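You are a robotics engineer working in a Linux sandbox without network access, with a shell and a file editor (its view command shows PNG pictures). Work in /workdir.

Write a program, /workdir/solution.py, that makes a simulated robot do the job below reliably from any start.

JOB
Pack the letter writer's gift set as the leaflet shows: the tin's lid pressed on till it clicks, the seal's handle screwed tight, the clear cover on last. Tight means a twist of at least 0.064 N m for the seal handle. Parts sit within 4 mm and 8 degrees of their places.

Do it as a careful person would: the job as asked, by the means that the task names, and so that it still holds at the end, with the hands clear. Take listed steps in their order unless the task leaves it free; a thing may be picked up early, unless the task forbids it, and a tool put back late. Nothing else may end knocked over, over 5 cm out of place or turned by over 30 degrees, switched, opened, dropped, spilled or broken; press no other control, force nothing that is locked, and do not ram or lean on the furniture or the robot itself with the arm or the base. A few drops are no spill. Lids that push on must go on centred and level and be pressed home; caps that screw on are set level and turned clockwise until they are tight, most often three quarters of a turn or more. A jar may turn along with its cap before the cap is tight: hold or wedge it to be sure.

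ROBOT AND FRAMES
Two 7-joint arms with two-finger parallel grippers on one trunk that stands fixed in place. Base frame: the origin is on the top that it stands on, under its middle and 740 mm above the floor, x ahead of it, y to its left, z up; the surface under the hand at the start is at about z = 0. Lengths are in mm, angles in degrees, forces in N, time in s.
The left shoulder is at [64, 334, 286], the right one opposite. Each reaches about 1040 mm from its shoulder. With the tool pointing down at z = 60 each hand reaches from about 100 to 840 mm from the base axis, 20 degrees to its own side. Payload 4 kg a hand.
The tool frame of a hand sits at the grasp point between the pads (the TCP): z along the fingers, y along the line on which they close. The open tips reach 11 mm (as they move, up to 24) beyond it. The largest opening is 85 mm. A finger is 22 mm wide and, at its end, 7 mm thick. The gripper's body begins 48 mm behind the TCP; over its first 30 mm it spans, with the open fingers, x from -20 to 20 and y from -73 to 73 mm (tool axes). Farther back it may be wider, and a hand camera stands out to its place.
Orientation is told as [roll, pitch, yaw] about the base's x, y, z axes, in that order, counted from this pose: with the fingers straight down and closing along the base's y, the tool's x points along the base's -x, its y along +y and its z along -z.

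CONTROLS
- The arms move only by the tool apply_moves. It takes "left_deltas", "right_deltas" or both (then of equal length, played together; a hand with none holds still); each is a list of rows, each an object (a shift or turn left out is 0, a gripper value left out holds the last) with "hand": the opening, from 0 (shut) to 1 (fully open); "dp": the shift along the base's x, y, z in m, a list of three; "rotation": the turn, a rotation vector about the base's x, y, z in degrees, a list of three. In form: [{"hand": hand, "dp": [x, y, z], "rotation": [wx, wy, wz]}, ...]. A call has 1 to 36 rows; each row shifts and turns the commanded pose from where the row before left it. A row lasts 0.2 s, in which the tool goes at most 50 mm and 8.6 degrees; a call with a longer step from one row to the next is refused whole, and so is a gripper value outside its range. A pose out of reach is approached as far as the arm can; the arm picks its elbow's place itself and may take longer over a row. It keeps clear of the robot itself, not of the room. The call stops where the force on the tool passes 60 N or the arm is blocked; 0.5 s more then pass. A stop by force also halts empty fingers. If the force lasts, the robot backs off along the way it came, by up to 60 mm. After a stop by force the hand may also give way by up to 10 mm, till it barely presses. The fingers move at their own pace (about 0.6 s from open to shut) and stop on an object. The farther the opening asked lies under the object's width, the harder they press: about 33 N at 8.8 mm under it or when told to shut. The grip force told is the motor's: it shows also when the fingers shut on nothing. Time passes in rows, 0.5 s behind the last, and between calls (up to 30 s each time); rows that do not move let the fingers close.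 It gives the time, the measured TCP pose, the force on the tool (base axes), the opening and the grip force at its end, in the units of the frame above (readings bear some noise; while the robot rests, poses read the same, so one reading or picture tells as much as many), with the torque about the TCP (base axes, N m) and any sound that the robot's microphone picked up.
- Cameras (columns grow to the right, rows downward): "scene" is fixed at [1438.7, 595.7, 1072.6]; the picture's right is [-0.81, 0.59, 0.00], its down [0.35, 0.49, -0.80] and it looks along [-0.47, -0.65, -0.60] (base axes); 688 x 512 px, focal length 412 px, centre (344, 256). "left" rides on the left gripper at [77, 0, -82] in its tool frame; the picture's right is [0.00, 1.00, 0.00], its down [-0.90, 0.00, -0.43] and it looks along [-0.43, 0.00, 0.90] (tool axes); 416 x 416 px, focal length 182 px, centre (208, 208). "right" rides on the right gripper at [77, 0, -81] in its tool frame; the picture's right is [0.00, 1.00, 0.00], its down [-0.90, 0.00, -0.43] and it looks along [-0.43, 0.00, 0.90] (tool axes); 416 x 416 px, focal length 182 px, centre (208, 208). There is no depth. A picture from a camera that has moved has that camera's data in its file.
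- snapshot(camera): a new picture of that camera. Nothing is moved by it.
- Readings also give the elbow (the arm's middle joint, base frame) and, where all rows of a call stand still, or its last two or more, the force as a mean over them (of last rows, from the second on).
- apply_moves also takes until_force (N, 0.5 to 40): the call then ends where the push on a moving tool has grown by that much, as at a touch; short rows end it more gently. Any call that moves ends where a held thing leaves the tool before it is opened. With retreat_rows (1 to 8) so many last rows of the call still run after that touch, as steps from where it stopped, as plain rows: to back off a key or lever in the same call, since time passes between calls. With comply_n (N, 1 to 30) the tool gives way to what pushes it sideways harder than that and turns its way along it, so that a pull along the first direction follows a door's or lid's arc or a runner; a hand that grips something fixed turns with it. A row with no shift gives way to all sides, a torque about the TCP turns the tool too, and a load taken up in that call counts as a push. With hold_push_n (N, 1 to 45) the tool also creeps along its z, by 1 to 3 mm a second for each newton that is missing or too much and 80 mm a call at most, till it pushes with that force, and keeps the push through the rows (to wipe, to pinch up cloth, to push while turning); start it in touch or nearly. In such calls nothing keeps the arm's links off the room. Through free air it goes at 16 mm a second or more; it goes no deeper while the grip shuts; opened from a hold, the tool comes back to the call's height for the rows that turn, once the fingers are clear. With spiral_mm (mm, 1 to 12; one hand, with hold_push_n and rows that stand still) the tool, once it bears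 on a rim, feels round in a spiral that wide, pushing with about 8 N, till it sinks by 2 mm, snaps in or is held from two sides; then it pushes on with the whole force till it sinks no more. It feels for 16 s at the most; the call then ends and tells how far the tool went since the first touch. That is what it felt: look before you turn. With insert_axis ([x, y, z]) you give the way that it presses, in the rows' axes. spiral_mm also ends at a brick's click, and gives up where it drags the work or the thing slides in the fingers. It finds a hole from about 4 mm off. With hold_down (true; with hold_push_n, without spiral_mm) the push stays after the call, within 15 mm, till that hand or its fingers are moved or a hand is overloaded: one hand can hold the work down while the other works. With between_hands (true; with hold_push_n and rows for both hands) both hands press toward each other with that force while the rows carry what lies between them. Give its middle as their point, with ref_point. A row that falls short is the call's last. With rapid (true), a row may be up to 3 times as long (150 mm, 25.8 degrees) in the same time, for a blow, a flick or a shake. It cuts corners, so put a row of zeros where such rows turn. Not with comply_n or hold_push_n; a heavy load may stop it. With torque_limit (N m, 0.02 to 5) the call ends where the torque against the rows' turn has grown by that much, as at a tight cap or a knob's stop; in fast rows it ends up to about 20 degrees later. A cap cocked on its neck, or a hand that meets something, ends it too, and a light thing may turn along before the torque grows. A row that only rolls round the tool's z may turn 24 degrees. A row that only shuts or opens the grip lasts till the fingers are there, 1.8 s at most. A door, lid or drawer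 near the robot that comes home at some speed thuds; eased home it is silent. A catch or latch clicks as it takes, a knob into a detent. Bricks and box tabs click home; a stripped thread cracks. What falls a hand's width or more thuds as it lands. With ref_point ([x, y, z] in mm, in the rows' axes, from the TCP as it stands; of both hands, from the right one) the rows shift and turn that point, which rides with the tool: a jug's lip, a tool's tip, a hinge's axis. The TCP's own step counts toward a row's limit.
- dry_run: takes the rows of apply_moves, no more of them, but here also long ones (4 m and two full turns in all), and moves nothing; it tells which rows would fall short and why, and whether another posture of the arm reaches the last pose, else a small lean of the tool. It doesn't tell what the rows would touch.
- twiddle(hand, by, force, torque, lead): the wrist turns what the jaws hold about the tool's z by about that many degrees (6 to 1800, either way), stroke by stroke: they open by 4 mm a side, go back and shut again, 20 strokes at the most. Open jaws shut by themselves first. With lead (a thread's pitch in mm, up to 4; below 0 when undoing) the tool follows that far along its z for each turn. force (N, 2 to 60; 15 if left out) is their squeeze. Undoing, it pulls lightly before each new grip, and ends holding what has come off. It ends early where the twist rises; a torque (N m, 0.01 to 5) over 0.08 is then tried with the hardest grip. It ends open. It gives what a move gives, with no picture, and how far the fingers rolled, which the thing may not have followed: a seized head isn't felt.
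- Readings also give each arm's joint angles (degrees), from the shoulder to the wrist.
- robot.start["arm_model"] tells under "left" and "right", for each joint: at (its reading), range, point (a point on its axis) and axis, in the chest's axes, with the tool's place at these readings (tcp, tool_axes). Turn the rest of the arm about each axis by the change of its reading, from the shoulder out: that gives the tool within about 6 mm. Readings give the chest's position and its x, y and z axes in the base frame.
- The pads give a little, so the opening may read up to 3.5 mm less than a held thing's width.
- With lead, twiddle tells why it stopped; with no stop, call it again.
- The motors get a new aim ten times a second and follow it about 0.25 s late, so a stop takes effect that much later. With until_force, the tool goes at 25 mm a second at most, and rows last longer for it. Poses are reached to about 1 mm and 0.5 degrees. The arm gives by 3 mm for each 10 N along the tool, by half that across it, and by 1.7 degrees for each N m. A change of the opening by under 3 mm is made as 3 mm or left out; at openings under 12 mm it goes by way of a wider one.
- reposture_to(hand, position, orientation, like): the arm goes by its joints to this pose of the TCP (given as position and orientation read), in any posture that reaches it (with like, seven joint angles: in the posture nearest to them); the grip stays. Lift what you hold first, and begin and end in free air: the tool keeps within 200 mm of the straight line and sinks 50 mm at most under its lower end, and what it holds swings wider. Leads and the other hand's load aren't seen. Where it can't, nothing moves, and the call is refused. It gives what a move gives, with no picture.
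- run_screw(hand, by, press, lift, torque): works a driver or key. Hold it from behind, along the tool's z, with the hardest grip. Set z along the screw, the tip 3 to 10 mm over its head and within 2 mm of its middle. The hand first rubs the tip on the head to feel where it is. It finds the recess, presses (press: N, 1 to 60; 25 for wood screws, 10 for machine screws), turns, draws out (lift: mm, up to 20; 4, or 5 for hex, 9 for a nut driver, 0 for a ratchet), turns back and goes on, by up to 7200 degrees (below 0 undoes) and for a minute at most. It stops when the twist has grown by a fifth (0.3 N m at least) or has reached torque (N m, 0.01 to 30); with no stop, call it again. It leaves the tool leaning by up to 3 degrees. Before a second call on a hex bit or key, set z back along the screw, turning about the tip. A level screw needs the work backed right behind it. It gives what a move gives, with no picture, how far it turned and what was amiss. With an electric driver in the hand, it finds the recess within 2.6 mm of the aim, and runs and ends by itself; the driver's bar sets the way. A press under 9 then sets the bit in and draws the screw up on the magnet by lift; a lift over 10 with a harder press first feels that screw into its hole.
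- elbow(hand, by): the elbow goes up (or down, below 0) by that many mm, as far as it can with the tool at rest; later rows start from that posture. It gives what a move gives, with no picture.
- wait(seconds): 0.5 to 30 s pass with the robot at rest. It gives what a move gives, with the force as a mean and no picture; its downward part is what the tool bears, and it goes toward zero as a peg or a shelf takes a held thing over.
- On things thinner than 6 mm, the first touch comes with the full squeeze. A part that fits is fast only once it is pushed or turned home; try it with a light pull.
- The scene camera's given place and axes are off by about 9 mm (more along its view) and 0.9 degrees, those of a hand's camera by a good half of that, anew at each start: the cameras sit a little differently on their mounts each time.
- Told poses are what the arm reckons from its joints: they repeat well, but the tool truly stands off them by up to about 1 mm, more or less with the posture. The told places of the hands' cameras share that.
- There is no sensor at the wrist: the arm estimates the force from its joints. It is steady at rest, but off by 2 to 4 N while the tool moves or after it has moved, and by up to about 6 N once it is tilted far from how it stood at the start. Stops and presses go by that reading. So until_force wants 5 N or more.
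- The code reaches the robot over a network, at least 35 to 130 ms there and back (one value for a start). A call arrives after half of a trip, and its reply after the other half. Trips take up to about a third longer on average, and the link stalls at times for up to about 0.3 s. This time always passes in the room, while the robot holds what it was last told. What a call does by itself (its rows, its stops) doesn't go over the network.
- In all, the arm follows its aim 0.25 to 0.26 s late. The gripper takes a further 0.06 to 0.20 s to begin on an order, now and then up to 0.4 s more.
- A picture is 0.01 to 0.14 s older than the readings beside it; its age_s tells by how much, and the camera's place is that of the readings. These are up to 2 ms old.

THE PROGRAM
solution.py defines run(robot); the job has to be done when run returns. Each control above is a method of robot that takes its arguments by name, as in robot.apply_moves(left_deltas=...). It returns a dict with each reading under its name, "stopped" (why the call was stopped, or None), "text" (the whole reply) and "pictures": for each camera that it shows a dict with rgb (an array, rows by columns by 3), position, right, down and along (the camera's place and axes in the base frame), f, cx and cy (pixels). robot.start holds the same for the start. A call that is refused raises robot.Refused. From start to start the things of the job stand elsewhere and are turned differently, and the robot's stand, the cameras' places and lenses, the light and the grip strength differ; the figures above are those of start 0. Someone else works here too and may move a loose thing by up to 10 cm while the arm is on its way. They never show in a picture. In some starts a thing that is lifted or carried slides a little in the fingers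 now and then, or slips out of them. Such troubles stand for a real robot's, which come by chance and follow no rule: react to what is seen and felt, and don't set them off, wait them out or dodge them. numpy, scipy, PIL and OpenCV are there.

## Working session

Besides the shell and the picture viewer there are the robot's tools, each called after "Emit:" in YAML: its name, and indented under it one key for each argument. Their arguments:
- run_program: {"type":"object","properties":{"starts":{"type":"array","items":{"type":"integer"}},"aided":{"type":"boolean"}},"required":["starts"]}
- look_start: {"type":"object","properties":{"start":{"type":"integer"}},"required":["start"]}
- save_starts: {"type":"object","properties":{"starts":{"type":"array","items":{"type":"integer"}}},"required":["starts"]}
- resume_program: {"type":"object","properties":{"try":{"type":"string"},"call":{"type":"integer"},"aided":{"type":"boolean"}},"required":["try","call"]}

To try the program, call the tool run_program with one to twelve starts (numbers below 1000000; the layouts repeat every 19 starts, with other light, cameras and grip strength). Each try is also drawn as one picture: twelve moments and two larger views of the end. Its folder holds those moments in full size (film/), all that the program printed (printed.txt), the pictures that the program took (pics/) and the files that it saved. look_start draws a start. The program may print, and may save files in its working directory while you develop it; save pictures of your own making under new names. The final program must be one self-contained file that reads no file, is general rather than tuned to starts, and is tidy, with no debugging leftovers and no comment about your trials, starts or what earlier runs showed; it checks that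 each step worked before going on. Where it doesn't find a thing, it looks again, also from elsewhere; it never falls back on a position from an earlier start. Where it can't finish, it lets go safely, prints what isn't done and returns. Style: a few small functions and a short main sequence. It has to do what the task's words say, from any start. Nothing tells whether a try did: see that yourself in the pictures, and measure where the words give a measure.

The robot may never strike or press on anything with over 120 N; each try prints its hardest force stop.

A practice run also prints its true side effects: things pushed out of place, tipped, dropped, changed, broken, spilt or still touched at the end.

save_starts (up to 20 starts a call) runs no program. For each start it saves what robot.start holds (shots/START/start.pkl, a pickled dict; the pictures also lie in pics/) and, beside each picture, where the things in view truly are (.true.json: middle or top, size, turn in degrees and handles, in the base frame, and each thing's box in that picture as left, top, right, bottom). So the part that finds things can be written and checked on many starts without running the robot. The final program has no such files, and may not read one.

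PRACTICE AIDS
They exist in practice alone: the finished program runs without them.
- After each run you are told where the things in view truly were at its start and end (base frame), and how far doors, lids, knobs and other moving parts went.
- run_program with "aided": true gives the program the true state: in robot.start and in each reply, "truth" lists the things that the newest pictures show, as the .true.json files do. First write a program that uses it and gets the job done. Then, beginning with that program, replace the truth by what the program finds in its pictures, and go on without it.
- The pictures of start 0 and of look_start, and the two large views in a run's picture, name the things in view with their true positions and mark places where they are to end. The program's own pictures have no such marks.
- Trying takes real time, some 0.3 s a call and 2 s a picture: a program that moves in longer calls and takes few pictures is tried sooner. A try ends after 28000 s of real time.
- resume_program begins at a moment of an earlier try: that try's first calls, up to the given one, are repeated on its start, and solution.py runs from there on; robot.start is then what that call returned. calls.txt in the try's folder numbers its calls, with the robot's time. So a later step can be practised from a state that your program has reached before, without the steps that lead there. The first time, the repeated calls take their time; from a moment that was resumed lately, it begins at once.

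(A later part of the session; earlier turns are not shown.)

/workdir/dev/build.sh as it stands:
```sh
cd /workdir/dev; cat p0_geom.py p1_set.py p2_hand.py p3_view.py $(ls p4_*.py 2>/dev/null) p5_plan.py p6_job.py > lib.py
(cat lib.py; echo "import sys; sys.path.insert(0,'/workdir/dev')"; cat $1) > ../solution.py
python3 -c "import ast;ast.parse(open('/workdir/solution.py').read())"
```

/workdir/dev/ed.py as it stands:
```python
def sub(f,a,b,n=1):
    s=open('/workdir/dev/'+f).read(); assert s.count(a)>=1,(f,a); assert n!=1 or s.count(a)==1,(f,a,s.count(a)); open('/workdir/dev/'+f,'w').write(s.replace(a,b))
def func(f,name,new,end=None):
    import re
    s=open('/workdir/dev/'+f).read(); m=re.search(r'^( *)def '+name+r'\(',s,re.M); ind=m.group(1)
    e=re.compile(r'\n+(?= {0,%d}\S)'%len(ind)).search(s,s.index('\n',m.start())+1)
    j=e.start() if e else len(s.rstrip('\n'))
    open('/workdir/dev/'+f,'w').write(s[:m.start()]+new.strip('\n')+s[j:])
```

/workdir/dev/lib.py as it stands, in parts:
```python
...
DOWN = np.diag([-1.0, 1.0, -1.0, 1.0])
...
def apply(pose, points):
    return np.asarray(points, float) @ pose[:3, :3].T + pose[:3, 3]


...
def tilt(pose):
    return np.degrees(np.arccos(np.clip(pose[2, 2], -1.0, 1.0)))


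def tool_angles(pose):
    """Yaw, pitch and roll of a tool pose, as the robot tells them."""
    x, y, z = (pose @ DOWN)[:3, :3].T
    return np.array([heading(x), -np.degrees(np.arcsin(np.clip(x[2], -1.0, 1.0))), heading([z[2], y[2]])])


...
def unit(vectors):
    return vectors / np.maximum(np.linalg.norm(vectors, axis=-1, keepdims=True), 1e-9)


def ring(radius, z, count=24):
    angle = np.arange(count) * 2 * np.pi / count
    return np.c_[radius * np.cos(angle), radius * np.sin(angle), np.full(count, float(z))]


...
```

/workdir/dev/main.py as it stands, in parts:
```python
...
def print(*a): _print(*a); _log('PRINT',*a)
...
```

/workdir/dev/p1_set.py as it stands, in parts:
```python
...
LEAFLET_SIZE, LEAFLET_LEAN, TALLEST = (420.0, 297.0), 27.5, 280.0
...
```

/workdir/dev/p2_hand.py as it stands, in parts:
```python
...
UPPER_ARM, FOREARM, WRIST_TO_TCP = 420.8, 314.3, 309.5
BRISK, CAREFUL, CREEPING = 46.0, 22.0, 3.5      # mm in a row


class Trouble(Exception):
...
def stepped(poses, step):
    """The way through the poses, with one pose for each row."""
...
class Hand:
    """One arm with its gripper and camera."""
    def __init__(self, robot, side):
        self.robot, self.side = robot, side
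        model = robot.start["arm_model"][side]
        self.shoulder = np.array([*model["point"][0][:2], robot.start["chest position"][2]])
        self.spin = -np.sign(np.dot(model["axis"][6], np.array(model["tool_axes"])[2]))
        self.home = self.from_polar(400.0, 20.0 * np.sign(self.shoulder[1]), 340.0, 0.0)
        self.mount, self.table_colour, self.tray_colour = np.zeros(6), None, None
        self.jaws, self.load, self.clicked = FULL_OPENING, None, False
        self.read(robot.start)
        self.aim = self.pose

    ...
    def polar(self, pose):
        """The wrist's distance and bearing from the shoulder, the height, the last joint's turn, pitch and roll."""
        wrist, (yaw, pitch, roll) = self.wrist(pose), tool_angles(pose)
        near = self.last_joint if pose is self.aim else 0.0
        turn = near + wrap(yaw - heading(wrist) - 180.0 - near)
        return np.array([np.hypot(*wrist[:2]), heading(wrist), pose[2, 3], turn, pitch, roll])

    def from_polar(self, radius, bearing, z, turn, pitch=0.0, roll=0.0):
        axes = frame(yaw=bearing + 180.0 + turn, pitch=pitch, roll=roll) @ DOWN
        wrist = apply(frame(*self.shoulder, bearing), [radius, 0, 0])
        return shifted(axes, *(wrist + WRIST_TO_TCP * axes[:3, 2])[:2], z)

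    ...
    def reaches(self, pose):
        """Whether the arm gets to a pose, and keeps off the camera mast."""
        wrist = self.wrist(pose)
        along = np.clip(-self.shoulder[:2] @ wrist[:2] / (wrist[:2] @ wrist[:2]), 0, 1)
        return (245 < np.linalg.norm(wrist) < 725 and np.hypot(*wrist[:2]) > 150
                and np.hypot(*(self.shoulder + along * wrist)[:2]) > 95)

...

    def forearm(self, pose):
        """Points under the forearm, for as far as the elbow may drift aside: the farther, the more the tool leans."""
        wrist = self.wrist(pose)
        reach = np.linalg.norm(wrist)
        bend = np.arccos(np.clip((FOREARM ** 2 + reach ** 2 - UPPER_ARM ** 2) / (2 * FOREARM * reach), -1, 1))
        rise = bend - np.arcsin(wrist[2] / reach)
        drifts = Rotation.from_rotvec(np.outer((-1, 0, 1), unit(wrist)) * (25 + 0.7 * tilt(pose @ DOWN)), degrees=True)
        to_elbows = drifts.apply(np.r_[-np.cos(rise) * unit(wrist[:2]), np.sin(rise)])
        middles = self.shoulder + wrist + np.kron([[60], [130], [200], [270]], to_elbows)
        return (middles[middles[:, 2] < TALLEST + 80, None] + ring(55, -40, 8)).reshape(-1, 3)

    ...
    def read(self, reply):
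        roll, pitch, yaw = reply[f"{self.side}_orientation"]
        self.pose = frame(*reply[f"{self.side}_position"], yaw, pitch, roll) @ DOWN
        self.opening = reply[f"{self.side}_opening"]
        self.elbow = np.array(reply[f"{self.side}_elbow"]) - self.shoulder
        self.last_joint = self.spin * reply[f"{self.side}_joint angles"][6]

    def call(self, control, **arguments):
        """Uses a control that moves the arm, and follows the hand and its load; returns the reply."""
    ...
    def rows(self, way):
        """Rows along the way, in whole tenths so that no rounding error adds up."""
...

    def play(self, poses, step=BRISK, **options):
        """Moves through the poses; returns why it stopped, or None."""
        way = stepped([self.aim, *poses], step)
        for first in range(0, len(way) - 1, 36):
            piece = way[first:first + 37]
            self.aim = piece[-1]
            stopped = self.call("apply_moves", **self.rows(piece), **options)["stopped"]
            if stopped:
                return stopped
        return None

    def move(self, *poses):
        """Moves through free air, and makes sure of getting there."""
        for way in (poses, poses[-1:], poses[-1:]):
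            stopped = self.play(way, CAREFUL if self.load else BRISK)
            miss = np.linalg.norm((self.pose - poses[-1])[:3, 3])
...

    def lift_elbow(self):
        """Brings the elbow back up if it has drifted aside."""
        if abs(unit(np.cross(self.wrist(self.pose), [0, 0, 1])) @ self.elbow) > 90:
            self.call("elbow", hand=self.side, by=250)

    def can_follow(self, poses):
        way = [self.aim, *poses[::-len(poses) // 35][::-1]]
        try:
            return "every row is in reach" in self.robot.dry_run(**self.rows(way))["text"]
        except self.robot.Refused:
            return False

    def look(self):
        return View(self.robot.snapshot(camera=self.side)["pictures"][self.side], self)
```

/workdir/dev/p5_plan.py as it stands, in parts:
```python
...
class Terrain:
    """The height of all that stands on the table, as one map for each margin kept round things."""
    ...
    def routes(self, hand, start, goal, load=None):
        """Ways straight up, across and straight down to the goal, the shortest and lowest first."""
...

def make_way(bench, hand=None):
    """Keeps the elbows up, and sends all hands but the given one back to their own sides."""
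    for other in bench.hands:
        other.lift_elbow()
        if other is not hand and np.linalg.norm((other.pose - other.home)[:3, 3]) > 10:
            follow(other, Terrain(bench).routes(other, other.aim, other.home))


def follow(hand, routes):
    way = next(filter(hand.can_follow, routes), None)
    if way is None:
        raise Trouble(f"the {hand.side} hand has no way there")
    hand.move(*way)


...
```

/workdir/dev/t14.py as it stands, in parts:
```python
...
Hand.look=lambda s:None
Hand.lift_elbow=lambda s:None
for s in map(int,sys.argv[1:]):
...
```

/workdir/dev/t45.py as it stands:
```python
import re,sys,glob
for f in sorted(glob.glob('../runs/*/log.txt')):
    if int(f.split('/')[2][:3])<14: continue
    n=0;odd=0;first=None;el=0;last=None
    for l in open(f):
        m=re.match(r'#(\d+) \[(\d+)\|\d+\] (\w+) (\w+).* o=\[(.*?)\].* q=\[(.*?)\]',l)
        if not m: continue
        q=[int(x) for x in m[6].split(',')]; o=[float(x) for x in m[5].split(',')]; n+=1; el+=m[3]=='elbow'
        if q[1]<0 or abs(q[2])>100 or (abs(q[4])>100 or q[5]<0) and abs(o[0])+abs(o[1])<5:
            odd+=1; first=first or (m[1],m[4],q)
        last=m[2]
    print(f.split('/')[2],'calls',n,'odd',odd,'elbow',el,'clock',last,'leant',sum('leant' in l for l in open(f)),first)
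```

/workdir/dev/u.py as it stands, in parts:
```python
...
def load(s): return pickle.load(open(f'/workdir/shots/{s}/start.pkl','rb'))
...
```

```bash
cd /workdir/dev; cat > e1.py <<'E'
from ed import *
sub('p2_hand.py','''BRISK, CAREFUL, CREEPING = 46.0, 22.0, 3.5      # mm in a row
''','''BRISK, CAREFUL, CREEPING = 46.0, 22.0, 3.5      # mm in a row
PLAIN_POSTURE = [-20, 20, 0, 70, 0, 90, 0]      # joint angles with the elbow up and the hand at home
''')
sub('p2_hand.py','self.from_polar(400.0, 20.0 * np.sign(self.shoulder[1]), 340.0, 0.0)','self.from_polar(450.0, 20.0 * np.sign(self.shoulder[1]), 380.0, 0.0)')
func('p2_hand.py','strain','''
    def to_elbow(self, pose):
        """The direction from the wrist to the elbow, with the elbow up."""
        wrist = self.wrist(pose)
        reach = np.linalg.norm(wrist)
        bend = np.arccos(np.clip((FOREARM ** 2 + reach ** 2 - UPPER_ARM ** 2) / (2 * FOREARM * reach), -1, 1))
        rise = bend - np.arcsin(wrist[2] / reach)
        return np.r_[-np.cos(rise) * unit(wrist[:2]), np.sin(rise)]

    def strain(self, pose):
        """How awkward a tool pose is for the arm; infinite where it can't be had."""
        wrist, turn = self.wrist(pose), abs(self.polar(pose)[3])
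        if turn > 155 or not self.reaches(pose):
            return np.inf
        reach, inward = np.linalg.norm(wrist), max(-unit(wrist[:2]) @ pose[:2, 2], 0)
        droop = np.cross(self.to_elbow(pose), pose[:3, 2]) @ unit(np.cross(wrist, [0, 0, 1]))     # 0: wrist straight
        return ((turn / 100) ** 4 + (max(reach - 600, 0) / 70) ** 2 + (max(340 - reach, 0) / 60) ** 2
                + 12 * inward ** 4 + (max(0.35 - droop, 0) / 0.2) ** 2)
''')
func('p2_hand.py','forearm','''
    def forearm(self, pose):
        """Points under the forearm, for as far as the elbow may drift aside: the farther, the more the tool leans."""
        wrist = self.wrist(pose)
        drifts = Rotation.from_rotvec(np.outer((-1, 0, 1), unit(wrist)) * (25 + 0.7 * tilt(pose @ DOWN)), degrees=True)
        middles = self.shoulder + wrist + np.kron([[60], [130], [200], [270]], drifts.apply(self.to_elbow(pose)))
        return (middles[middles[:, 2] < TALLEST + 80, None] + ring(55, -40, 8)).reshape(-1, 3)
''')
sub('p2_hand.py','''        self.last_joint = self.spin * reply[f"{self.side}_joint angles"][6]
''','''        joints = reply[f"{self.side}_joint angles"]
        self.last_joint, self.flipped = self.spin * joints[6], abs(joints[2]) > 100 or joints[5] < 0
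''')
func('p2_hand.py','play','''
    def play(self, poses, step=BRISK, **options):
        """Moves through the poses; returns why it stopped, or None."""
        way = stepped([self.aim, *poses], step)
        in_free_air = len(way) > 2 and not options
        count = 6 if in_free_air and max(tilt(pose @ DOWN) for pose in way) > 20 else 36
        for first in range(0, len(way) - 1, count):
            piece = way[first:first + count + 1]
            self.aim = piece[-1]
            if stopped := self.call("apply_moves", **self.rows(piece), **options)["stopped"]:
                return stopped
            if in_free_air:
                self.lift_elbow()
        return None
''')
func('p2_hand.py','lift_elbow','''
    def lift_elbow(self):
        """Brings the elbow back up if it has drifted aside, as it does most of all under a leaning tool."""
        if abs(unit(np.cross(self.wrist(self.pose), [0, 0, 1])) @ self.elbow) > 110:
            self.call("elbow", hand=self.side, by=250)

    def unflip(self):
        """At home, brings a shoulder or wrist that has flipped over back to the plain posture."""
        with suppress(Trouble):
            self.call("reposture_to", hand=self.side, position=self.home[:3, 3].tolist(),
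                      orientation=tool_angles(self.home)[::-1].tolist(), like=PLAIN_POSTURE)
        self.aim = self.pose
''')
func('p5_plan.py','make_way','''
def make_way(bench, hand=None):
    """Sends all hands but the given one back to their own sides, and that one too if its arm has to be put right."""
    for other in bench.hands:
        if other is not hand or other.flipped and not other.load:
            if np.linalg.norm((other.pose - other.home)[:3, 3]) > 10:
                follow(other, Terrain(bench).routes(other, other.aim, other.home))
            if other.flipped:
                other.unflip()
''')
E
python3 e1.py; sh build.sh main.py; cat > t46.py <<'E'
from data import *
st=u.load(0)
class R: start=st
h=Hand(R,'left')
for r,z,p in ((400,30,0),(400,30,30),(400,30,-30),(400,30,60),(400,30,-60),(250,30,0),(600,30,0),(450,380,0),(300,100,40),(300,100,-40)):
    P=h.from_polar(r,0,z,0,p); w=h.wrist(P)
    d=np.cross(h.to_elbow(P),P[:3,2])@unit(np.cross(w,[0,0,1]))
    print(r,z,p,'out',round(unit(w[:2])@P[:2,2],2),'droop',round(d,2),round(np.degrees(np.arcsin(d))),'strain',round(h.strain(P),1))
E
python3 t46.py
```

```text
400 30 0 out 0.0 droop 0.46 27 strain 0.0
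400 30 30 out 0.5 droop -0.16 -9 strain 6.5
400 30 -30 out -0.5 droop 0.77 51 strain 0.7
400 30 60 out 0.87 droop -0.8 -53 strain 33.2
400 30 -60 out -0.87 droop 0.92 67 strain 6.7
250 30 0 out 0.0 droop 0.13 8 strain 3.2
600 30 0 out 0.0 droop 0.81 54 strain 0.0
450 380 0 out 0.0 droop 1.0 89 strain 0.0
300 100 40 out 0.64 droop -0.44 -26 strain 15.9
300 100 -40 out -0.64 droop 0.81 54 strain 2.4
```

```bash
cd /workdir/dev; python3 - <<'E'
from ed import *
sub('p2_hand.py','(max(0.35 - droop, 0) / 0.2) ** 2)','np.clip(2.5 - 10 * droop, 0, 3))')
E
sh build.sh main.py; sed -i 's/^Hand.lift_elbow=lambda s:None/Hand.lift_elbow=lambda s:None\nHand.unflip=lambda s:None/' t14.py; cp /tmp/new.txt /tmp/base.txt; (time python3 t14.py 0 1 2 3 4 5 6 7 8 9 > /tmp/n1.txt 2>&1 & python3 t14.py 10 11 12 13 14 15 16 17 18 > /tmp/n2.txt 2>&1; wait); cat /tmp/n1.txt /tmp/n2.txt > /tmp/new.txt; head -60 /tmp/new.txt; echo; head -60 /tmp/base.txt
```

```text
0 [170, 200, 150, 170] [170, 200, 150, 170] 5 177
   seal handle  r w=24 direct=0 lean=40/-44 q=-69/-107 cramp=0.0/0.0 zl=115 rows=70 t=0.8
1 [170, 200, 150, 170] [170, 200, 150, 170] 5 162
   seal handle  l w=24 direct=0 lean=-34/50 q=67/-73 cramp=0.0/0.0 zl=75 rows=79 t=0.7
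2 [170, 200, 150, 170] [170, 200, 150, 170] 5 134
   seal handle  l w=24 direct=0 lean=40/-44 q=-87/-69 cramp=0.0/0.0 zl=75 rows=65 t=0.9
3 [170, 200, 150, 170] [170, 200, 150, 170] 5 168
   orange ink b r w=30 direct=1 lean=15/15 q=-24/61 cramp=0.0/0.0 zl=75 rows=102 t=0.3
   seal handle  l w=24 direct=0 lean=-34/50 q=39/-90 cramp=0.0/0.0 zl=75 rows=94 t=0.9
4 [170, 200, 150, 170] [170, 200, 150, 170] 5 137
   green ink bo r w=30 direct=1 lean=-30/-30 q=-50/90 cramp=5.0/0.0 zl=75 rows=79 t=0.2
   orange ink b r w=30 direct=1 lean=-15/-15 q=-32/-65 cramp=0.0/0.0 zl=75 rows=105 t=0.2
   seal die     r w=24 direct=1 lean=15/15 q=40/-89 cramp=1.6/0.0 zl=115 rows=72 t=0.2
   seal handle  l w=24 direct=0 lean=-26/58 q=28/-92 cramp=0.0/0.0 zl=75 rows=69 t=0.7
5 [170, 200, 150, 170] [170, 200, 150, 170] 5 178
   green ink bo l w=30 direct=1 lean=-15/-15 q=4/-34 cramp=0.0/0.0 zl=165 rows=90 t=0.2
   seal handle  r w=24 direct=0 lean=-42/42 q=-56/-88 cramp=0.0/0.0 zl=115 rows=66 t=0.7
6 [170, 200, 150, 170] [170, 200, 150, 170] 5 134
   green ink bo r w=30 direct=1 lean=-15/-15 q=-69/-55 cramp=0.0/0.0 zl=75 rows=81 t=0.2
   seal handle  l w=24 direct=0 lean=-42/42 q=87/-70 cramp=0.4/0.0 zl=75 rows=80 t=0.9
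   teal tape ro r w=42 direct=1 lean=15/15 q=-12/-65 cramp=0.0/0.4 zl=115 rows=63 t=0.3
   yellow tape  r w=42 direct=1 lean=15/15 q=16/-30 cramp=0.0/0.4 zl=115 rows=56 t=0.4
7 [170, 200, 150, 170] [170, 200, 150, 170] 5 134
   red wax stic r w=70 direct=1 lean=-15/-15 q=-73/-55 cramp=0.0/0.0 zl=75 rows=62 t=0.2
   white wax st r w=15 direct=1 lean=-15/-15 q=-97/15 cramp=0.0/5.0 zl=115 rows=71 t=0.2
   seal handle  r w=24 direct=0 lean=-0/0 q=-80/-68 cramp=0.0/0.0 zl=75 rows=64 t=1.3
   seal handle  r w=24 direct=0 lean=-26/58 q=-57/-90 cramp=1.6/0.0 zl=115 rows=38 t=0.5
   teal tape ro r w=42 direct=1 lean=15/15 q=13/-64 cramp=0.4/0.4 zl=115 rows=66 t=0.3
8 [170, 200, 150, 170] [170, 200, 150, 170] 5 180
   seal handle  l w=24 direct=0 lean=-42/42 q=-71/-82 cramp=0.0/0.0 zl=75 rows=53 t=0.9
9 [170, 200, 150, 170] [170, 200, 150, 170] 5 133
   orange ink b l w=30 direct=1 lean=-15/-15 q=49/10 cramp=0.4/0.0 zl=75 rows=108 t=0.2
   seal handle  r w=24 direct=0 lean=-26/58 q=93/111 cramp=0.0/0.0 zl=115 rows=76 t=0.7
   yellow tape  r w=42 direct=1 lean=15/15 q=11/-31 cramp=0.0/0.4 zl=115 rows=59 t=0.3
10 [170, 200, 150, 170] [170, 200, 150, 170] 5 162
   seal handle  l w=24 direct=0 lean=-42/42 q=28/105 cramp=0.0/0.0 zl=75 rows=70 t=0.7
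11 [170, 200, 150, 170] [170, 200, 150, 170] 5 134
   seal handle  r w=24 direct=0 lean=40/-44 q=81/84 cramp=0.0/0.0 zl=75 rows=51 t=0.8
   teal tape ro r w=42 direct=1 lean=15/15 q=12/-64 cramp=0.0/0.4 zl=115 rows=71 t=0.3
12 [170, 200, 150, 170] [170, 200, 150, 170] 5 159
   seal handle  l w=24 direct=0 lean=-26/58 q=-94/-128 cramp=1.6/0.0 zl=75 rows=56 t=0.7
13 [170, 200, 150, 170] [170, 200, 150, 170] 5 163
   seal handle  l w=24 direct=0 lean=-42/42 q=19/105 cramp=0.0/0.0 zl=75 rows=69 t=0.6
14 [170, 200, 150, 170] [170, 200, 150, 170] 5 163
   seal handle  l w=24 direct=0 lean=40/40 q=-106/-54 cramp=0.4/0.0 zl=75 rows=58 t=0.8
   seal handle  r w=24 direct=0 lean=-42/42 q=-75/-84 cramp=0.4/0.0 zl=115 rows=78 t=0.7
15 [170, 200, 150, 170] [170, 200, 150, 170] 5 163
   purple wax s l w=70 direct=1 lean=-0/-0 q=49/-46 cramp=0.0/0.4 zl=115 rows=42 t=0.2
   seal handle  r w=24 direct=0 lean=40/-44 q=-51/-107 cramp=0.0/0.0 zl=115 rows=75 t=0.8
16 [170, 200, 150, 170] [170, 200, 150, 170] 5 137
   gold wax sti r w=15 direct=1 lean=-15/-15 q=-83/21 cramp=0.0/5.0 zl=115 rows=73 t=0.2
   seal handle  l w=24 direct=0 lean=40/-44 q=83/56 cramp=0.0/0.0 zl=75 rows=52 t=0.9
17 [170, 200, 150, 170] [170, 200, 150, 170] 5 159
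   white wax st l w=15 direct=1 lean=-15/-15 q=-19/36 cramp=0.0/5.0 zl=165 rows=78 t=0.2
   seal handle  r w=24 direct=0 lean=40/-44 q=77/77 cramp=0.4/0.0 zl=115 rows=67 t=0.8
18 [170, 200, 150, 170] [170, 200, 150, 170] 5 174
   seal handle  l w=24 direct=0 lean=40/-44 q=-46/-54 cramp=0.0/0.0 zl=75 rows=51 t=0.6

0 [170, 200, 150, 170] [170, 200, 150, 170] 5 179
   seal handle  l w=24 direct=0 lean=40/-44 q=31/79 cramp=0.0/0.0 zl=75 rows=64 t=0.7
1 [170, 200, 150, 170] [170, 200, 150, 170] 5 163
   seal handle  l w=24 direct=0 lean=-34/50 q=67/55 cramp=0.0/0.0 zl=75 rows=57 t=0.6
2 [170, 200, 150, 170] [170, 200, 150, 170] 5 134
   seal handle  l w=24 direct=0 lean=-42/42 q=93/49 cramp=0.0/0.0 zl=75 rows=61 t=0.8
3 [170, 200, 150, 170] [170, 200, 150, 170] 5 169
   orange ink b r w=30 direct=1 lean=15/15 q=-24/61 cramp=0.0/0.0 zl=75 rows=102 t=0.3
   seal handle  l w=24 direct=0 lean=-34/50 q=39/-31 cramp=0.0/0.0 zl=75 rows=77 t=0.8
4 [170, 200, 150, 170] [170, 200, 150, 170] 5 137
   green ink bo r w=30 direct=1 lean=-30/-30 q=-50/90 cramp=5.0/0.0 zl=75 rows=79 t=0.2
   orange ink b r w=30 direct=1 lean=-15/-15 q=-32/-65 cramp=0.0/0.0 zl=75 rows=105 t=0.3
   seal die     r w=24 direct=1 lean=15/15 q=40/15 cramp=1.6/0.4 zl=115 rows=73 t=0.2
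   seal handle  l w=24 direct=0 lean=-26/58 q=28/-92 cramp=0.0/0.0 zl=75 rows=69 t=0.7
5 [170, 200, 150, 170] [170, 200, 150, 170] 5 179
   green ink bo l w=30 direct=1 lean=-15/-15 q=4/-34 cramp=0.0/0.0 zl=165 rows=90 t=0.2
   seal handle  r w=24 direct=0 lean=-42/42 q=-56/-33 cramp=0.0/0.0 zl=115 rows=68 t=0.6
6 [170, 200, 150, 170] [170, 200, 150, 170] 5 134
   green ink bo r w=30 direct=1 lean=-15/-15 q=-69/-55 cramp=0.0/0.0 zl=75 rows=81 t=0.2
   seal handle  l w=24 direct=0 lean=-42/42 q=87/52 cramp=0.4/0.0 zl=75 rows=58 t=0.8
   teal tape ro r w=42 direct=1 lean=15/15 q=-12/-30 cramp=0.0/0.4 zl=115 rows=63 t=0.3
   yellow tape  r w=42 direct=1 lean=15/15 q=16/6 cramp=0.0/0.4 zl=115 rows=57 t=0.4
7 [170, 200, 150, 170] [170, 200, 150, 170] 5 134
   red wax stic r w=70 direct=1 lean=-15/-15 q=-73/-55 cramp=0.0/0.0 zl=75 rows=62 t=0.2
   white wax st r w=15 direct=1 lean=15/15 q=83/22 cramp=0.0/5.0 zl=115 rows=62 t=0.2
   seal handle  r w=24 direct=0 lean=-0/0 q=-80/-68 cramp=0.0/0.0 zl=75 rows=63 t=1.1
   seal handle  r w=24 direct=0 lean=-26/58 q=-57/-42 cramp=1.6/0.0 zl=115 rows=39 t=0.5
   teal tape ro r w=42 direct=1 lean=15/15 q=13/-30 cramp=0.4/0.4 zl=115 rows=64 t=0.3
8 [170, 200, 150, 170] [170, 200, 150, 170] 5 180
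   seal handle  l w=24 direct=0 lean=-42/42 q=-71/-42 cramp=0.0/0.0 zl=75 rows=56 t=0.7
9 [170, 200, 150, 170] [170, 200, 150, 170] 5 133
   orange ink b l w=30 direct=1 lean=-15/-15 q=49/10 cramp=0.4/0.0 zl=75 rows=105 t=0.2
   seal handle  r w=24 direct=0 lean=-26/58 q=93/111 cramp=0.0/0.0 zl=115 rows=77 t=0.7
   yellow tape  r w=42 direct=1 lean=15/15 q=11/-31 cramp=0.0/0.4 zl=115 rows=59 t=0.3
10 [170, 200, 150, 170] [170, 200, 150, 170] 5 163
   seal handle  l w=24 direct=0 lean=-42/42 q=28/95 cramp=0.0/0.0 zl=75 rows=66 t=0.6
11 [170, 200, 150, 170] [170, 200, 150, 170] 5 134
   seal handle  r w=24 direct=0 lean=40/-44 q=81/84 cramp=0.0/0.0 zl=75 rows=51 t=0.6
   teal tape ro r w=42 direct=1 lean=15/15 q=12/-29 cramp=0.0/0.4 zl=115 rows=70 t=0.3
12 [170, 200, 150, 170] [170, 200, 150, 170] 5 159
   seal handle  l w=24 direct=0 lean=-26/58 q=-94/-128 cramp=1.6/0.0 zl=75 rows=56 t=0.6
13 [170, 200, 150, 170] [170, 200, 150, 170] 5 162
   seal handle  l w=24 direct=0 lean=-42/42 q=19/100 cramp=0.0/0.0 zl=75 rows=68 t=0.5
14 [170, 200, 150, 170] [170, 200, 150, 170] 5 162
   seal handle  l w=24 direct=0 lean=40/40 q=-106/-8 cramp=0.4/0.0 zl=75 rows=55 t=0.6
   seal handle  r w=24 direct=0 lean=-42/42 q=-52/-41 cramp=0.0/0.0 zl=115 rows=71 t=0.7
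15 [170, 200, 150, 170] [170, 200, 150, 170] 5 164
   purple wax s l w=70 direct=1 lean=-0/-0 q=49/-46 cramp=0.0/0.4 zl=115 rows=42 t=0.2
   seal handle  l w=24 direct=0 lean=40/-44 q=40/80 cramp=0.0/0.0 zl=75 rows=57 t=0.6
16 [170, 200, 150, 170] [170, 200, 150, 170] 5 137
   gold wax sti r w=15 direct=1 lean=-15/-15 q=-83/21 cramp=0.0/5.0 zl=115 rows=73 t=0.2
   seal handle  r w=24 direct=0 lean=40/-44 q=-26/-70 cramp=0.0/0.0 zl=75 rows=81 t=0.7
17 [170, 200, 150, 170] [170, 200, 150, 170] 5 160
   white wax st l w=15 direct=1 lean=-15/-15 q=-19/36 cramp=0.0/5.0 zl=165 rows=78 t=0.2
   seal handle  r w=24 direct=0 lean=-42/42 q=-102/-49 cramp=0.4/0.0 zl=115 rows=76 t=0.6
18 [170, 200, 150, 170] [170, 200, 150, 170] 5 175
   seal handle  l w=24 direct=0 lean=40/-44 q=-46/-54 cramp=0.0/0.0 zl=75 rows=51 t=0.5
real	3m17.100s
user	3m9.574s
sys	0m5.715s
```

```bash
cd /workdir/dev; grep -c FAIL /tmp/new.txt; sh build.sh main.py; cp lib.py old/v22.py; tail -3 ../solution.py; cat ev.sh
```

```text
0
    _R['r']=_rec.Rec(robot)
    try: _run(_R['r'])
    except Exception: _log(_tb.format_exc()); raise
# usage: ev.sh run part : the story of one part
sh brief.sh ../runs/$1 | sed 's/tray True \[[^]]*\] [-0-9.]* //g; s/ load None ;//g; s/like [-0-9.]* shown [0-9.]* ; still/still/g; s/direct //' | grep -E "^(PLAN|PRINT|PRINT DROP|SEARCH ;) $2" | sed "s/$2//g" | awk '/^PLAN/&&/; close/{sub(/^.*; close/,"  close")} {print}' | cut -c1-${3:-330}
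```

Emit:
run_program:
  starts: [7,14,4,12]
  aided: true

```text
start 7: the program ran to its end; ended at 539 s after 388 calls; force stops 0; side effects: none; picture: runs/023_start7/film.png
truly, at the start (base frame, mm): small blue ink bottle middle [273.0, 87.0, 23.0], turned -47.0 degrees; small green ink bottle middle [342.0, 71.0, 23.0], turned -162.0 degrees; small black ink bottle middle [278.0, -59.0, 23.0], turned -137.0 degrees; small orange ink bottle middle [301.0, 18.0, 23.0], turned -18.0 degrees; red wax stick middle [132.0, 0.0, 8.0], turned -9.0 degrees; gold wax stick middle [243.0, 136.0, 8.0], turned -70.0 degrees; purple wax stick middle [313.0, 271.0, 8.0], turned -74.0 degrees; white wax stick middle [112.0, 215.0, 8.0], turned 69.0 degrees; teal tape roll middle [767.0, -217.0, 8.0], turned -99.0 degrees; pink tape roll middle [542.0, 54.0, 8.0], turned -102.0 degrees; yellow tape roll middle [516.0, -26.0, 8.0], turned -11.0 degrees; nib tin middle [164.0, 99.0, 11.0], turned 160.0 degrees; seal die middle [470.0, 18.0, 12.0], turned 135.0 degrees; clear cover middle [648.0, -306.0, 46.0], turned 127.0 degrees; tin lid middle [442.0, 99.0, 5.0], turned 83.0 degrees; seal handle middle [677.0, -82.0, 12.0], turned 121.0 degrees
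truly, at the end (base frame, mm): small blue ink bottle middle [469.0, -223.0, 35.0], turned -46.0 degrees; small green ink bottle middle [438.0, -193.0, 35.0], turned 135.0 degrees; small black ink bottle middle [409.0, -164.0, 35.0], turned -136.0 degrees; small orange ink bottle middle [380.0, -133.0, 35.0], turned -46.0 degrees; red wax stick middle [528.0, -178.0, 20.0], turned -45.0 degrees; gold wax stick middle [509.0, -156.0, 20.0], turned -46.0 degrees; purple wax stick middle [488.0, -135.0, 20.0], turned -45.0 degrees; white wax stick middle [467.0, -115.0, 20.0], turned 134.0 degrees; teal tape roll middle [405.0, -44.0, 28.0], turned -147.0 degrees; pink tape roll middle [404.0, -43.0, 43.0], turned -89.0 degrees; yellow tape roll middle [405.0, -44.0, 58.0], turned -23.0 degrees; nib tin middle [346.0, -99.0, 23.0], turned 159.0 degrees; seal die middle [440.0, -87.0, 24.0], turned 131.0 degrees; clear cover middle [439.0, -128.0, 54.0], turned 135.0 degrees; tin lid middle [346.0, -99.0, 33.0], turned 94.0 degrees; seal handle middle [440.0, -87.0, 49.0], turned 117.0 degrees
The gift set is packed.

start 14: the program ran to its end; ended at 725 s after 622 calls; force stops 0; side effects: none; picture: runs/023_start14/film.png
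truly, at the start (base frame, mm): small blue ink bottle middle [544.0, 226.0, 23.0], turned 85.0 degrees; small green ink bottle middle [608.0, 345.0, 23.0], turned -54.0 degrees; small black ink bottle middle [596.0, 124.0, 23.0], turned 152.0 degrees; small orange ink bottle middle [430.0, 235.0, 23.0], turned -98.0 degrees; red wax stick middle [446.0, 322.0, 8.0], turned -77.0 degrees; gold wax stick middle [295.0, 271.0, 8.0], turned 160.0 degrees; purple wax stick middle [578.0, -68.0, 8.0], turned 111.0 degrees; white wax stick middle [628.0, 235.0, 8.0], turned 3.0 degrees; teal tape roll middle [638.0, -255.0, 8.0], turned -95.0 degrees; pink tape roll middle [494.0, -172.0, 8.0], turned 146.0 degrees; yellow tape roll middle [620.0, -132.0, 8.0], turned 49.0 degrees; nib tin middle [373.0, 491.0, 11.0], turned -54.0 degrees; seal die middle [535.0, 46.0, 12.0], turned -22.0 degrees; clear cover middle [361.0, -335.0, 46.0], turned 13.0 degrees; tin lid middle [522.0, 348.0, 5.0], turned 92.0 degrees; seal handle middle [398.0, -186.0, 12.0], turned 36.0 degrees
truly, at the end (base frame, mm): small blue ink bottle middle [376.0, -89.0, 35.0], turned 90.0 degrees; small green ink bottle middle [376.0, -47.0, 35.0], turned -90.0 degrees; small black ink bottle middle [376.0, -5.0, 35.0], turned 90.0 degrees; small orange ink bottle middle [375.0, 37.0, 35.0], turned -180.0 degrees; red wax stick middle [451.0, -98.0, 20.0], turned -90.0 degrees; gold wax stick middle [451.0, -70.0, 20.0], turned 90.0 degrees; purple wax stick middle [450.0, -41.0, 20.0], turned 90.0 degrees; white wax stick middle [449.0, -11.0, 20.0], turned 90.0 degrees; pink tape roll middle [455.0, 83.0, 43.0], turned 149.0 degrees; yellow tape roll middle [456.0, 84.0, 58.0], turned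 49.0 degrees; nib tin middle [375.0, 86.0, 23.0], turned -140.0 degrees; seal die middle [450.0, 28.0, 24.0], turned -92.0 degrees; clear cover middle [421.0, -1.0, 54.0], turned 90.0 degrees; tin lid middle [375.0, 86.0, 33.0], turned 35.0 degrees; seal handle middle [450.0, 28.0, 49.0], turned 124.0 degrees
gold wax stick: it is no longer there
gold wax stick: no hand can look there
gold wax stick: no hand can look there
gold wax stick: no hand can look there
gold wax stick: no hand can look there
gold wax stick: no hand can look there
gold wax stick: no hand can look there
black ink bottle: it slipped out of the fingers
The gift set is packed.

start 4: the program ran to its end; ended at 543 s after 387 calls; force stops 0; side effects: none; picture: runs/023_start4/film.png
truly, at the start (base frame, mm): small blue ink bottle middle [271.0, 164.0, 23.0], turned -110.0 degrees; small green ink bottle middle [92.0, 9.0, 23.0], turned 102.0 degrees; small black ink bottle middle [262.0, -73.0, 23.0], turned 37.0 degrees; small orange ink bottle middle [62.0, 89.0, 23.0], turned -128.0 degrees; red wax stick middle [366.0, 71.0, 8.0], turned -151.0 degrees; gold wax stick middle [421.0, 195.0, 8.0], turned 177.0 degrees; purple wax stick middle [173.0, 54.0, 8.0], turned -99.0 degrees; white wax stick middle [333.0, 134.0, 8.0], turned 145.0 degrees; teal tape roll middle [631.0, -60.0, 8.0], turned -162.0 degrees; pink tape roll middle [507.0, -13.0, 8.0], turned 133.0 degrees; yellow tape roll middle [677.0, -174.0, 8.0], turned 25.0 degrees; nib tin middle [323.0, 12.0, 11.0], turned 135.0 degrees; seal die middle [767.0, -275.0, 12.0], turned 130.0 degrees; clear cover middle [631.0, -336.0, 46.0], turned 140.0 degrees; tin lid middle [440.0, 95.0, 5.0],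 turned -22.0 degrees; seal handle middle [540.0, 70.0, 12.0], turned -173.0 degrees
truly, at the end (base frame, mm): small blue ink bottle middle [468.0, -219.0, 35.0], turned -135.0 degrees; small green ink bottle middle [439.0, -189.0, 35.0], turned -135.0 degrees; small black ink bottle middle [410.0, -161.0, 35.0], turned 45.0 degrees; small orange ink bottle middle [379.0, -129.0, 35.0], turned 135.0 degrees; red wax stick middle [528.0, -174.0, 20.0], turned 135.0 degrees; gold wax stick middle [508.0, -153.0, 20.0], turned 135.0 degrees; purple wax stick middle [487.0, -132.0, 20.0], turned -45.0 degrees; white wax stick middle [467.0, -112.0, 20.0], turned 135.0 degrees; teal tape roll middle [403.0, -41.0, 28.0], turned -164.0 degrees; pink tape roll middle [404.0, -40.0, 43.0], turned 150.0 degrees; yellow tape roll middle [403.0, -41.0, 58.0], turned 41.0 degrees; seal die middle [440.0, -85.0, 24.0], turned 43.0 degrees; clear cover middle [438.0, -125.0, 54.0], turned 134.0 degrees; tin lid middle [347.0, -97.0, 34.0], turned -36.0 degrees; seal handle middle [440.0, -85.0, 49.0], turned 71.0 degrees; leaflet middle [334.0, -350.0, 133.0], turned 136.0 degrees
The gift set is packed.

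start 12: the program ran to its end; ended at 554 s after 386 calls; force stops 0; side effects: none; picture: runs/023_start12/film.png
truly, at the start (base frame, mm): small blue ink bottle middle [416.0, 235.0, 23.0], turned 178.0 degrees; small green ink bottle middle [376.0, 142.0, 23.0], turned 147.0 degrees; small black ink bottle middle [596.0, 145.0, 23.0], turned -110.0 degrees; small orange ink bottle middle [521.0, 332.0, 23.0], turned -162.0 degrees; red wax stick middle [620.0, -4.0, 8.0], turned -97.0 degrees; gold wax stick middle [432.0, 330.0, 8.0], turned 24.0 degrees; purple wax stick middle [384.0, 326.0, 8.0], turned -5.0 degrees; white wax stick middle [553.0, -106.0, 8.0], turned -68.0 degrees; teal tape roll middle [547.0, -335.0, 8.0], turned 174.0 degrees; pink tape roll middle [588.0, -264.0, 8.0], turned -50.0 degrees; yellow tape roll middle [640.0, -342.0, 8.0], turned 128.0 degrees; nib tin middle [475.0, 247.0, 11.0], turned -123.0 degrees; seal die middle [579.0, -183.0, 12.0], turned 174.0 degrees; clear cover middle [367.0, -388.0, 46.0], turned -158.0 degrees; tin lid middle [549.0, 53.0, 5.0], turned 142.0 degrees; seal handle middle [463.0, 96.0, 12.0], turned 37.0 degrees
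truly, at the end (base frame, mm): small blue ink bottle middle [378.0, -184.0, 35.0], turned -180.0 degrees; small green ink bottle middle [378.0, -143.0, 35.0], turned 91.0 degrees; small black ink bottle middle [377.0, -100.0, 35.0], turned -180.0 degrees; small orange ink bottle middle [377.0, -59.0, 35.0], turned -179.0 degrees; red wax stick middle [452.0, -193.0, 20.0], turned -90.0 degrees; gold wax stick middle [453.0, -164.0, 20.0], turned 91.0 degrees; purple wax stick middle [452.0, -135.0, 20.0], turned -90.0 degrees; white wax stick middle [452.0, -107.0, 20.0], turned -89.0 degrees; teal tape roll middle [456.0, -11.0, 28.0], turned 176.0 degrees; pink tape roll middle [457.0, -11.0, 43.0], turned -47.0 degrees; yellow tape roll middle [456.0, -11.0, 58.0], turned 129.0 degrees; nib tin middle [377.0, -11.0, 23.0], turned -152.0 degrees; seal die middle [452.0, -68.0, 24.0], turned 180.0 degrees; clear cover middle [423.0, -95.0, 54.0], turned -89.0 degrees; tin lid middle [377.0, -11.0, 33.0], turned 103.0 degrees; seal handle middle [452.0, -68.0, 49.0], turned 65.0 degrees
The gift set is packed.
```

```bash
cd /workdir/dev; python3 t45.py | tail -4; grep -n -E "PLAN gold|PRINT|REFUSED|repos|SEARCH ;" ../runs/023_start14/log.txt | cut -c1-250 | head -40; echo; grep -n -A32 "PLAN tin lid" ../runs/023_start4/log.txt | grep -v dry | cut -c1-260 | tail -32
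```

```text
023_start12 calls 197 odd 1 elbow 0 clock 554 leant 0 ('28', 'left', [0, -7, -8, 130, -1, 56, 54])
023_start14 calls 250 odd 1 elbow 10 clock 725 leant 0 ('29', 'left', [19, -12, 28, 133, 7, 57, 45])
023_start4 calls 201 odd 0 elbow 5 clock 543 leant 0 None
023_start7 calls 197 odd 0 elbow 4 clock 539 leant 0 None
101:PLAN gold wax stick right w 15 15 direct True [-110.   -0.    0.] [294.8 270.7  31.1]
106:PLAN gold wax stick right w 15 15 direct True [-110.   -0.    0.] [295.3 271.   31.1]
113:PRINT gold wax stick: it is no longer there
127:SEARCH ; gold wax stick ROUND 3 [295.0, 271.0, 8.0] ([-0.1, -1.0, -0.5, -0.0], 0) ('true', [-205.0, 268.0, 8.0], 0, 'fit tilt', 0) True
142:SEARCH ; gold wax stick ROUND 3 [214.0, 267.0, 7.0] ([0.3, -0.4, -0.5, -0.1], 0) ('true', [-205.0, 268.0, 8.0], 0, 'fit tilt', 0) True
145:PLAN gold wax stick right w 15 15 direct True [-113.  -15.   -0.] [216.6 272.9  33.1]
166:PRINT gold wax stick: no hand can look there
169:PLAN gold wax stick right w 15 15 direct True [-113.  -15.   -0.] [216.6 272.9  33.1]
190:PRINT gold wax stick: no hand can look there
193:PLAN gold wax stick right w 15 15 direct True [-113.  -15.   -0.] [216.6 272.9  33.1]
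214:PRINT gold wax stick: no hand can look there
217:PLAN gold wax stick right w 15 15 direct True [-113.  -15.   -0.] [216.6 272.9  33.1]
238:PRINT gold wax stick: no hand can look there
241:PLAN gold wax stick right w 15 15 direct True [-113.  -15.   -0.] [216.6 272.9  33.1]
262:PRINT gold wax stick: no hand can look there
265:PLAN gold wax stick right w 15 15 direct True [-113.  -15.   -0.] [216.6 272.9  33.1]
286:PRINT gold wax stick: no hand can look there
436:PRINT black ink bottle: it slipped out of the fingers
447:SEARCH ; black ink bottle ROUND 3 [519.0, 61.0, 66.0] ([-0.6, -0.4, 0.0, 0.0], 90) ('true', [167.0, 128.0, 15.0], 90, 'fit tilt', 90) True
457:SEARCH ; black ink bottle ROUND 3 [585.0, 128.0, 15.0] ([-0.5, -0.5, 0.0, 0.0], 90) ('true', [167.0, 128.0, 15.0], 90, 'fit tilt', 90) True
843:PLAN gold wax stick right w 15 15 direct True [-113.  -15.   -0.] [216.6 272.9  33.1]
848:PLAN gold wax stick right w 15 15 direct True [-113.  -15.    0.] [216.4 272.8  33.1]
907:PRINT The gift set is packed.

395:PLAN tin lid left w 40 40 direct True [150.  -0.   0.] [439.7  96.   24.7]
397-#175 [291|406] apply left n=13  p=[373.1, 133.6, 119.0] o=[0.2, 0.0, 150.0] F=[-0.8, -0.4, 0.0] op=43.6 g=0.1 q=[24, 24, -11, 116, 7, 40, -8] 
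398-#176 snap 53 left close
400:PLAN tin lid left w 40 40 direct True [150.  -0.   0.] [439.7  96.3  24.7]
401-   close ([-0.3, 1.3, -0.0, 0.0], 0)
403-#177 [294|411] apply left n=6  p=[439.2, 96.4, 40.0] o=[-0.2, -0.3, 149.7] F=[-1.5, 0.8, -0.6] op=50.4 g=0.0 q=[26, 40, -8, 106, 9, 35, -10] 
404-#178 snap 54 left sighted
405-   like 0.83 shown 1.0
406-   still True ([-0.3, 1.3, -0.0, 0.0], 0)
407-#179 [295|414] apply left n=3 {'until_force': 7.0} p=[439.5, 96.6, 24.6] o=[-0.2, -0.2, 149.7] F=[-0.7, 1.5, -0.7] op=50.4 g=0.1 q=[27, 42, -7, 106, 10, 33, -10] 
408-   felt [-0.2  0.3 -0.1]
409-#180 [297|416] apply left n=1  p=[439.6, 96.1, 25.4] o=[-0.1, 0.3, 149.7] F=[-0.8, 1.9, -1.4] op=39.3 g=24.5 q=[26, 42, -8, 106, 10, 32, -10] 
410-   hold [-0.1 -0.  25.4]
412-#181 [301|424] apply left n=19  p=[345.6, -97.0, 103.6] o=[0.1, 0.4, 135.0] F=[0.0, 0.4, -0.6] op=39.3 g=24.6 q=[49, 40, -12, 89, 10, 51, -19] 
413-#182 snap 55 left above
414-   tray True [438.2, -126.2] 45.0 load ([-0.4, -0.1, -0.8, 0.0], 0)
415-#183 [302|426] apply left n=1 {'until_force': 7.0} p=[345.7, -97.3, 99.4] o=[0.2, 0.5, 135.1] F=[0.5, -0.3, -1.1] op=39.3 g=24.2 q=[49, 41, -12, 90, 10, 50, -19] 
416-   felt [ 0.  -0.   0.6]
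417-#184 [305|436] apply left n=9 {'until_force': 7.0} p=[345.7, -97.7, 53.6] o=[-0.1, 0.2, 135.1] F=[-0.5, 1.4, 1.3] op=39.3 g=24.5 q=[50, 45, -10, 91, 11, 45, -20] stopped in row 9 (left hand): the force on the tool changed by as much as was asked; the comma
418-   felt [ 0.  -0.4  2.2]
419-#185 [306|439] apply left n=1  p=[345.6, -97.5, 53.7] o=[-0.1, -0.3, 135.0] F=[-1.8, 1.8, -0.8] op=45.2 g=0.0 q=[50, 45, -11, 90, 10, 46, -20] 
420-#186 [307|440] apply left n=1  p=[345.5, -97.4, 90.7] o=[0.0, -0.2, 135.0] F=[0.1, 0.8, 2.0] op=45.2 g=0.0 q=[49, 42, -11, 89, 10, 50, -19] 
421-#187 [309|442] apply left n=1  p=[345.6, -97.7, 90.7] o=[0.0, -0.3, 135.0] F=[0.0, 1.1, 2.2] op=0.0 g=20.3 q=[49, 42, -11, 89, 10, 50, -19] 
422-#188 [310|443] apply left n=1  p=[346.1, -97.5, 73.2] o=[-0.1, -0.3, 135.0] F=[-0.3, -0.1, -0.3] op=0.0 g=19.9 q=[49, 43, -11, 90, 10, 48, -19] 
423-#189 [311|445] apply left n=3 {'until_force': 7.0} p=[346.1, -97.4, 62.9] o=[0.0, -0.2, 135.0] F=[-1.4, 0.2, 1.4] op=0.0 g=14.5 q=[50, 44, -11, 90, 10, 47, -19] heard: snap | stopped in row 3 (left hand): the force on the tool changed by as much as was ask
424-   felt [ 0.5 -0.2  5.6]
425-#190 [312|446] apply left n=1  p=[346.0, -97.6, 103.1] o=[0.0, -0.2, 135.0] F=[-0.1, 0.5, -0.8] op=0.0 g=20.3 q=[49, 41, -12, 88, 9, 52, -19] 
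426-#191 snap 56 left placed
427-   tray True [438.2, -126.2] 45.0 load None
428-   like 0.89 shown 0.85
429-   SITS tin lid True ([-0.4, 0.8, 0.0, 0.0], 0)
431-PLAN seal handle left w 24 24 direct False [-173.  -26.   -0.] [555.3  73.9  28.5]
```

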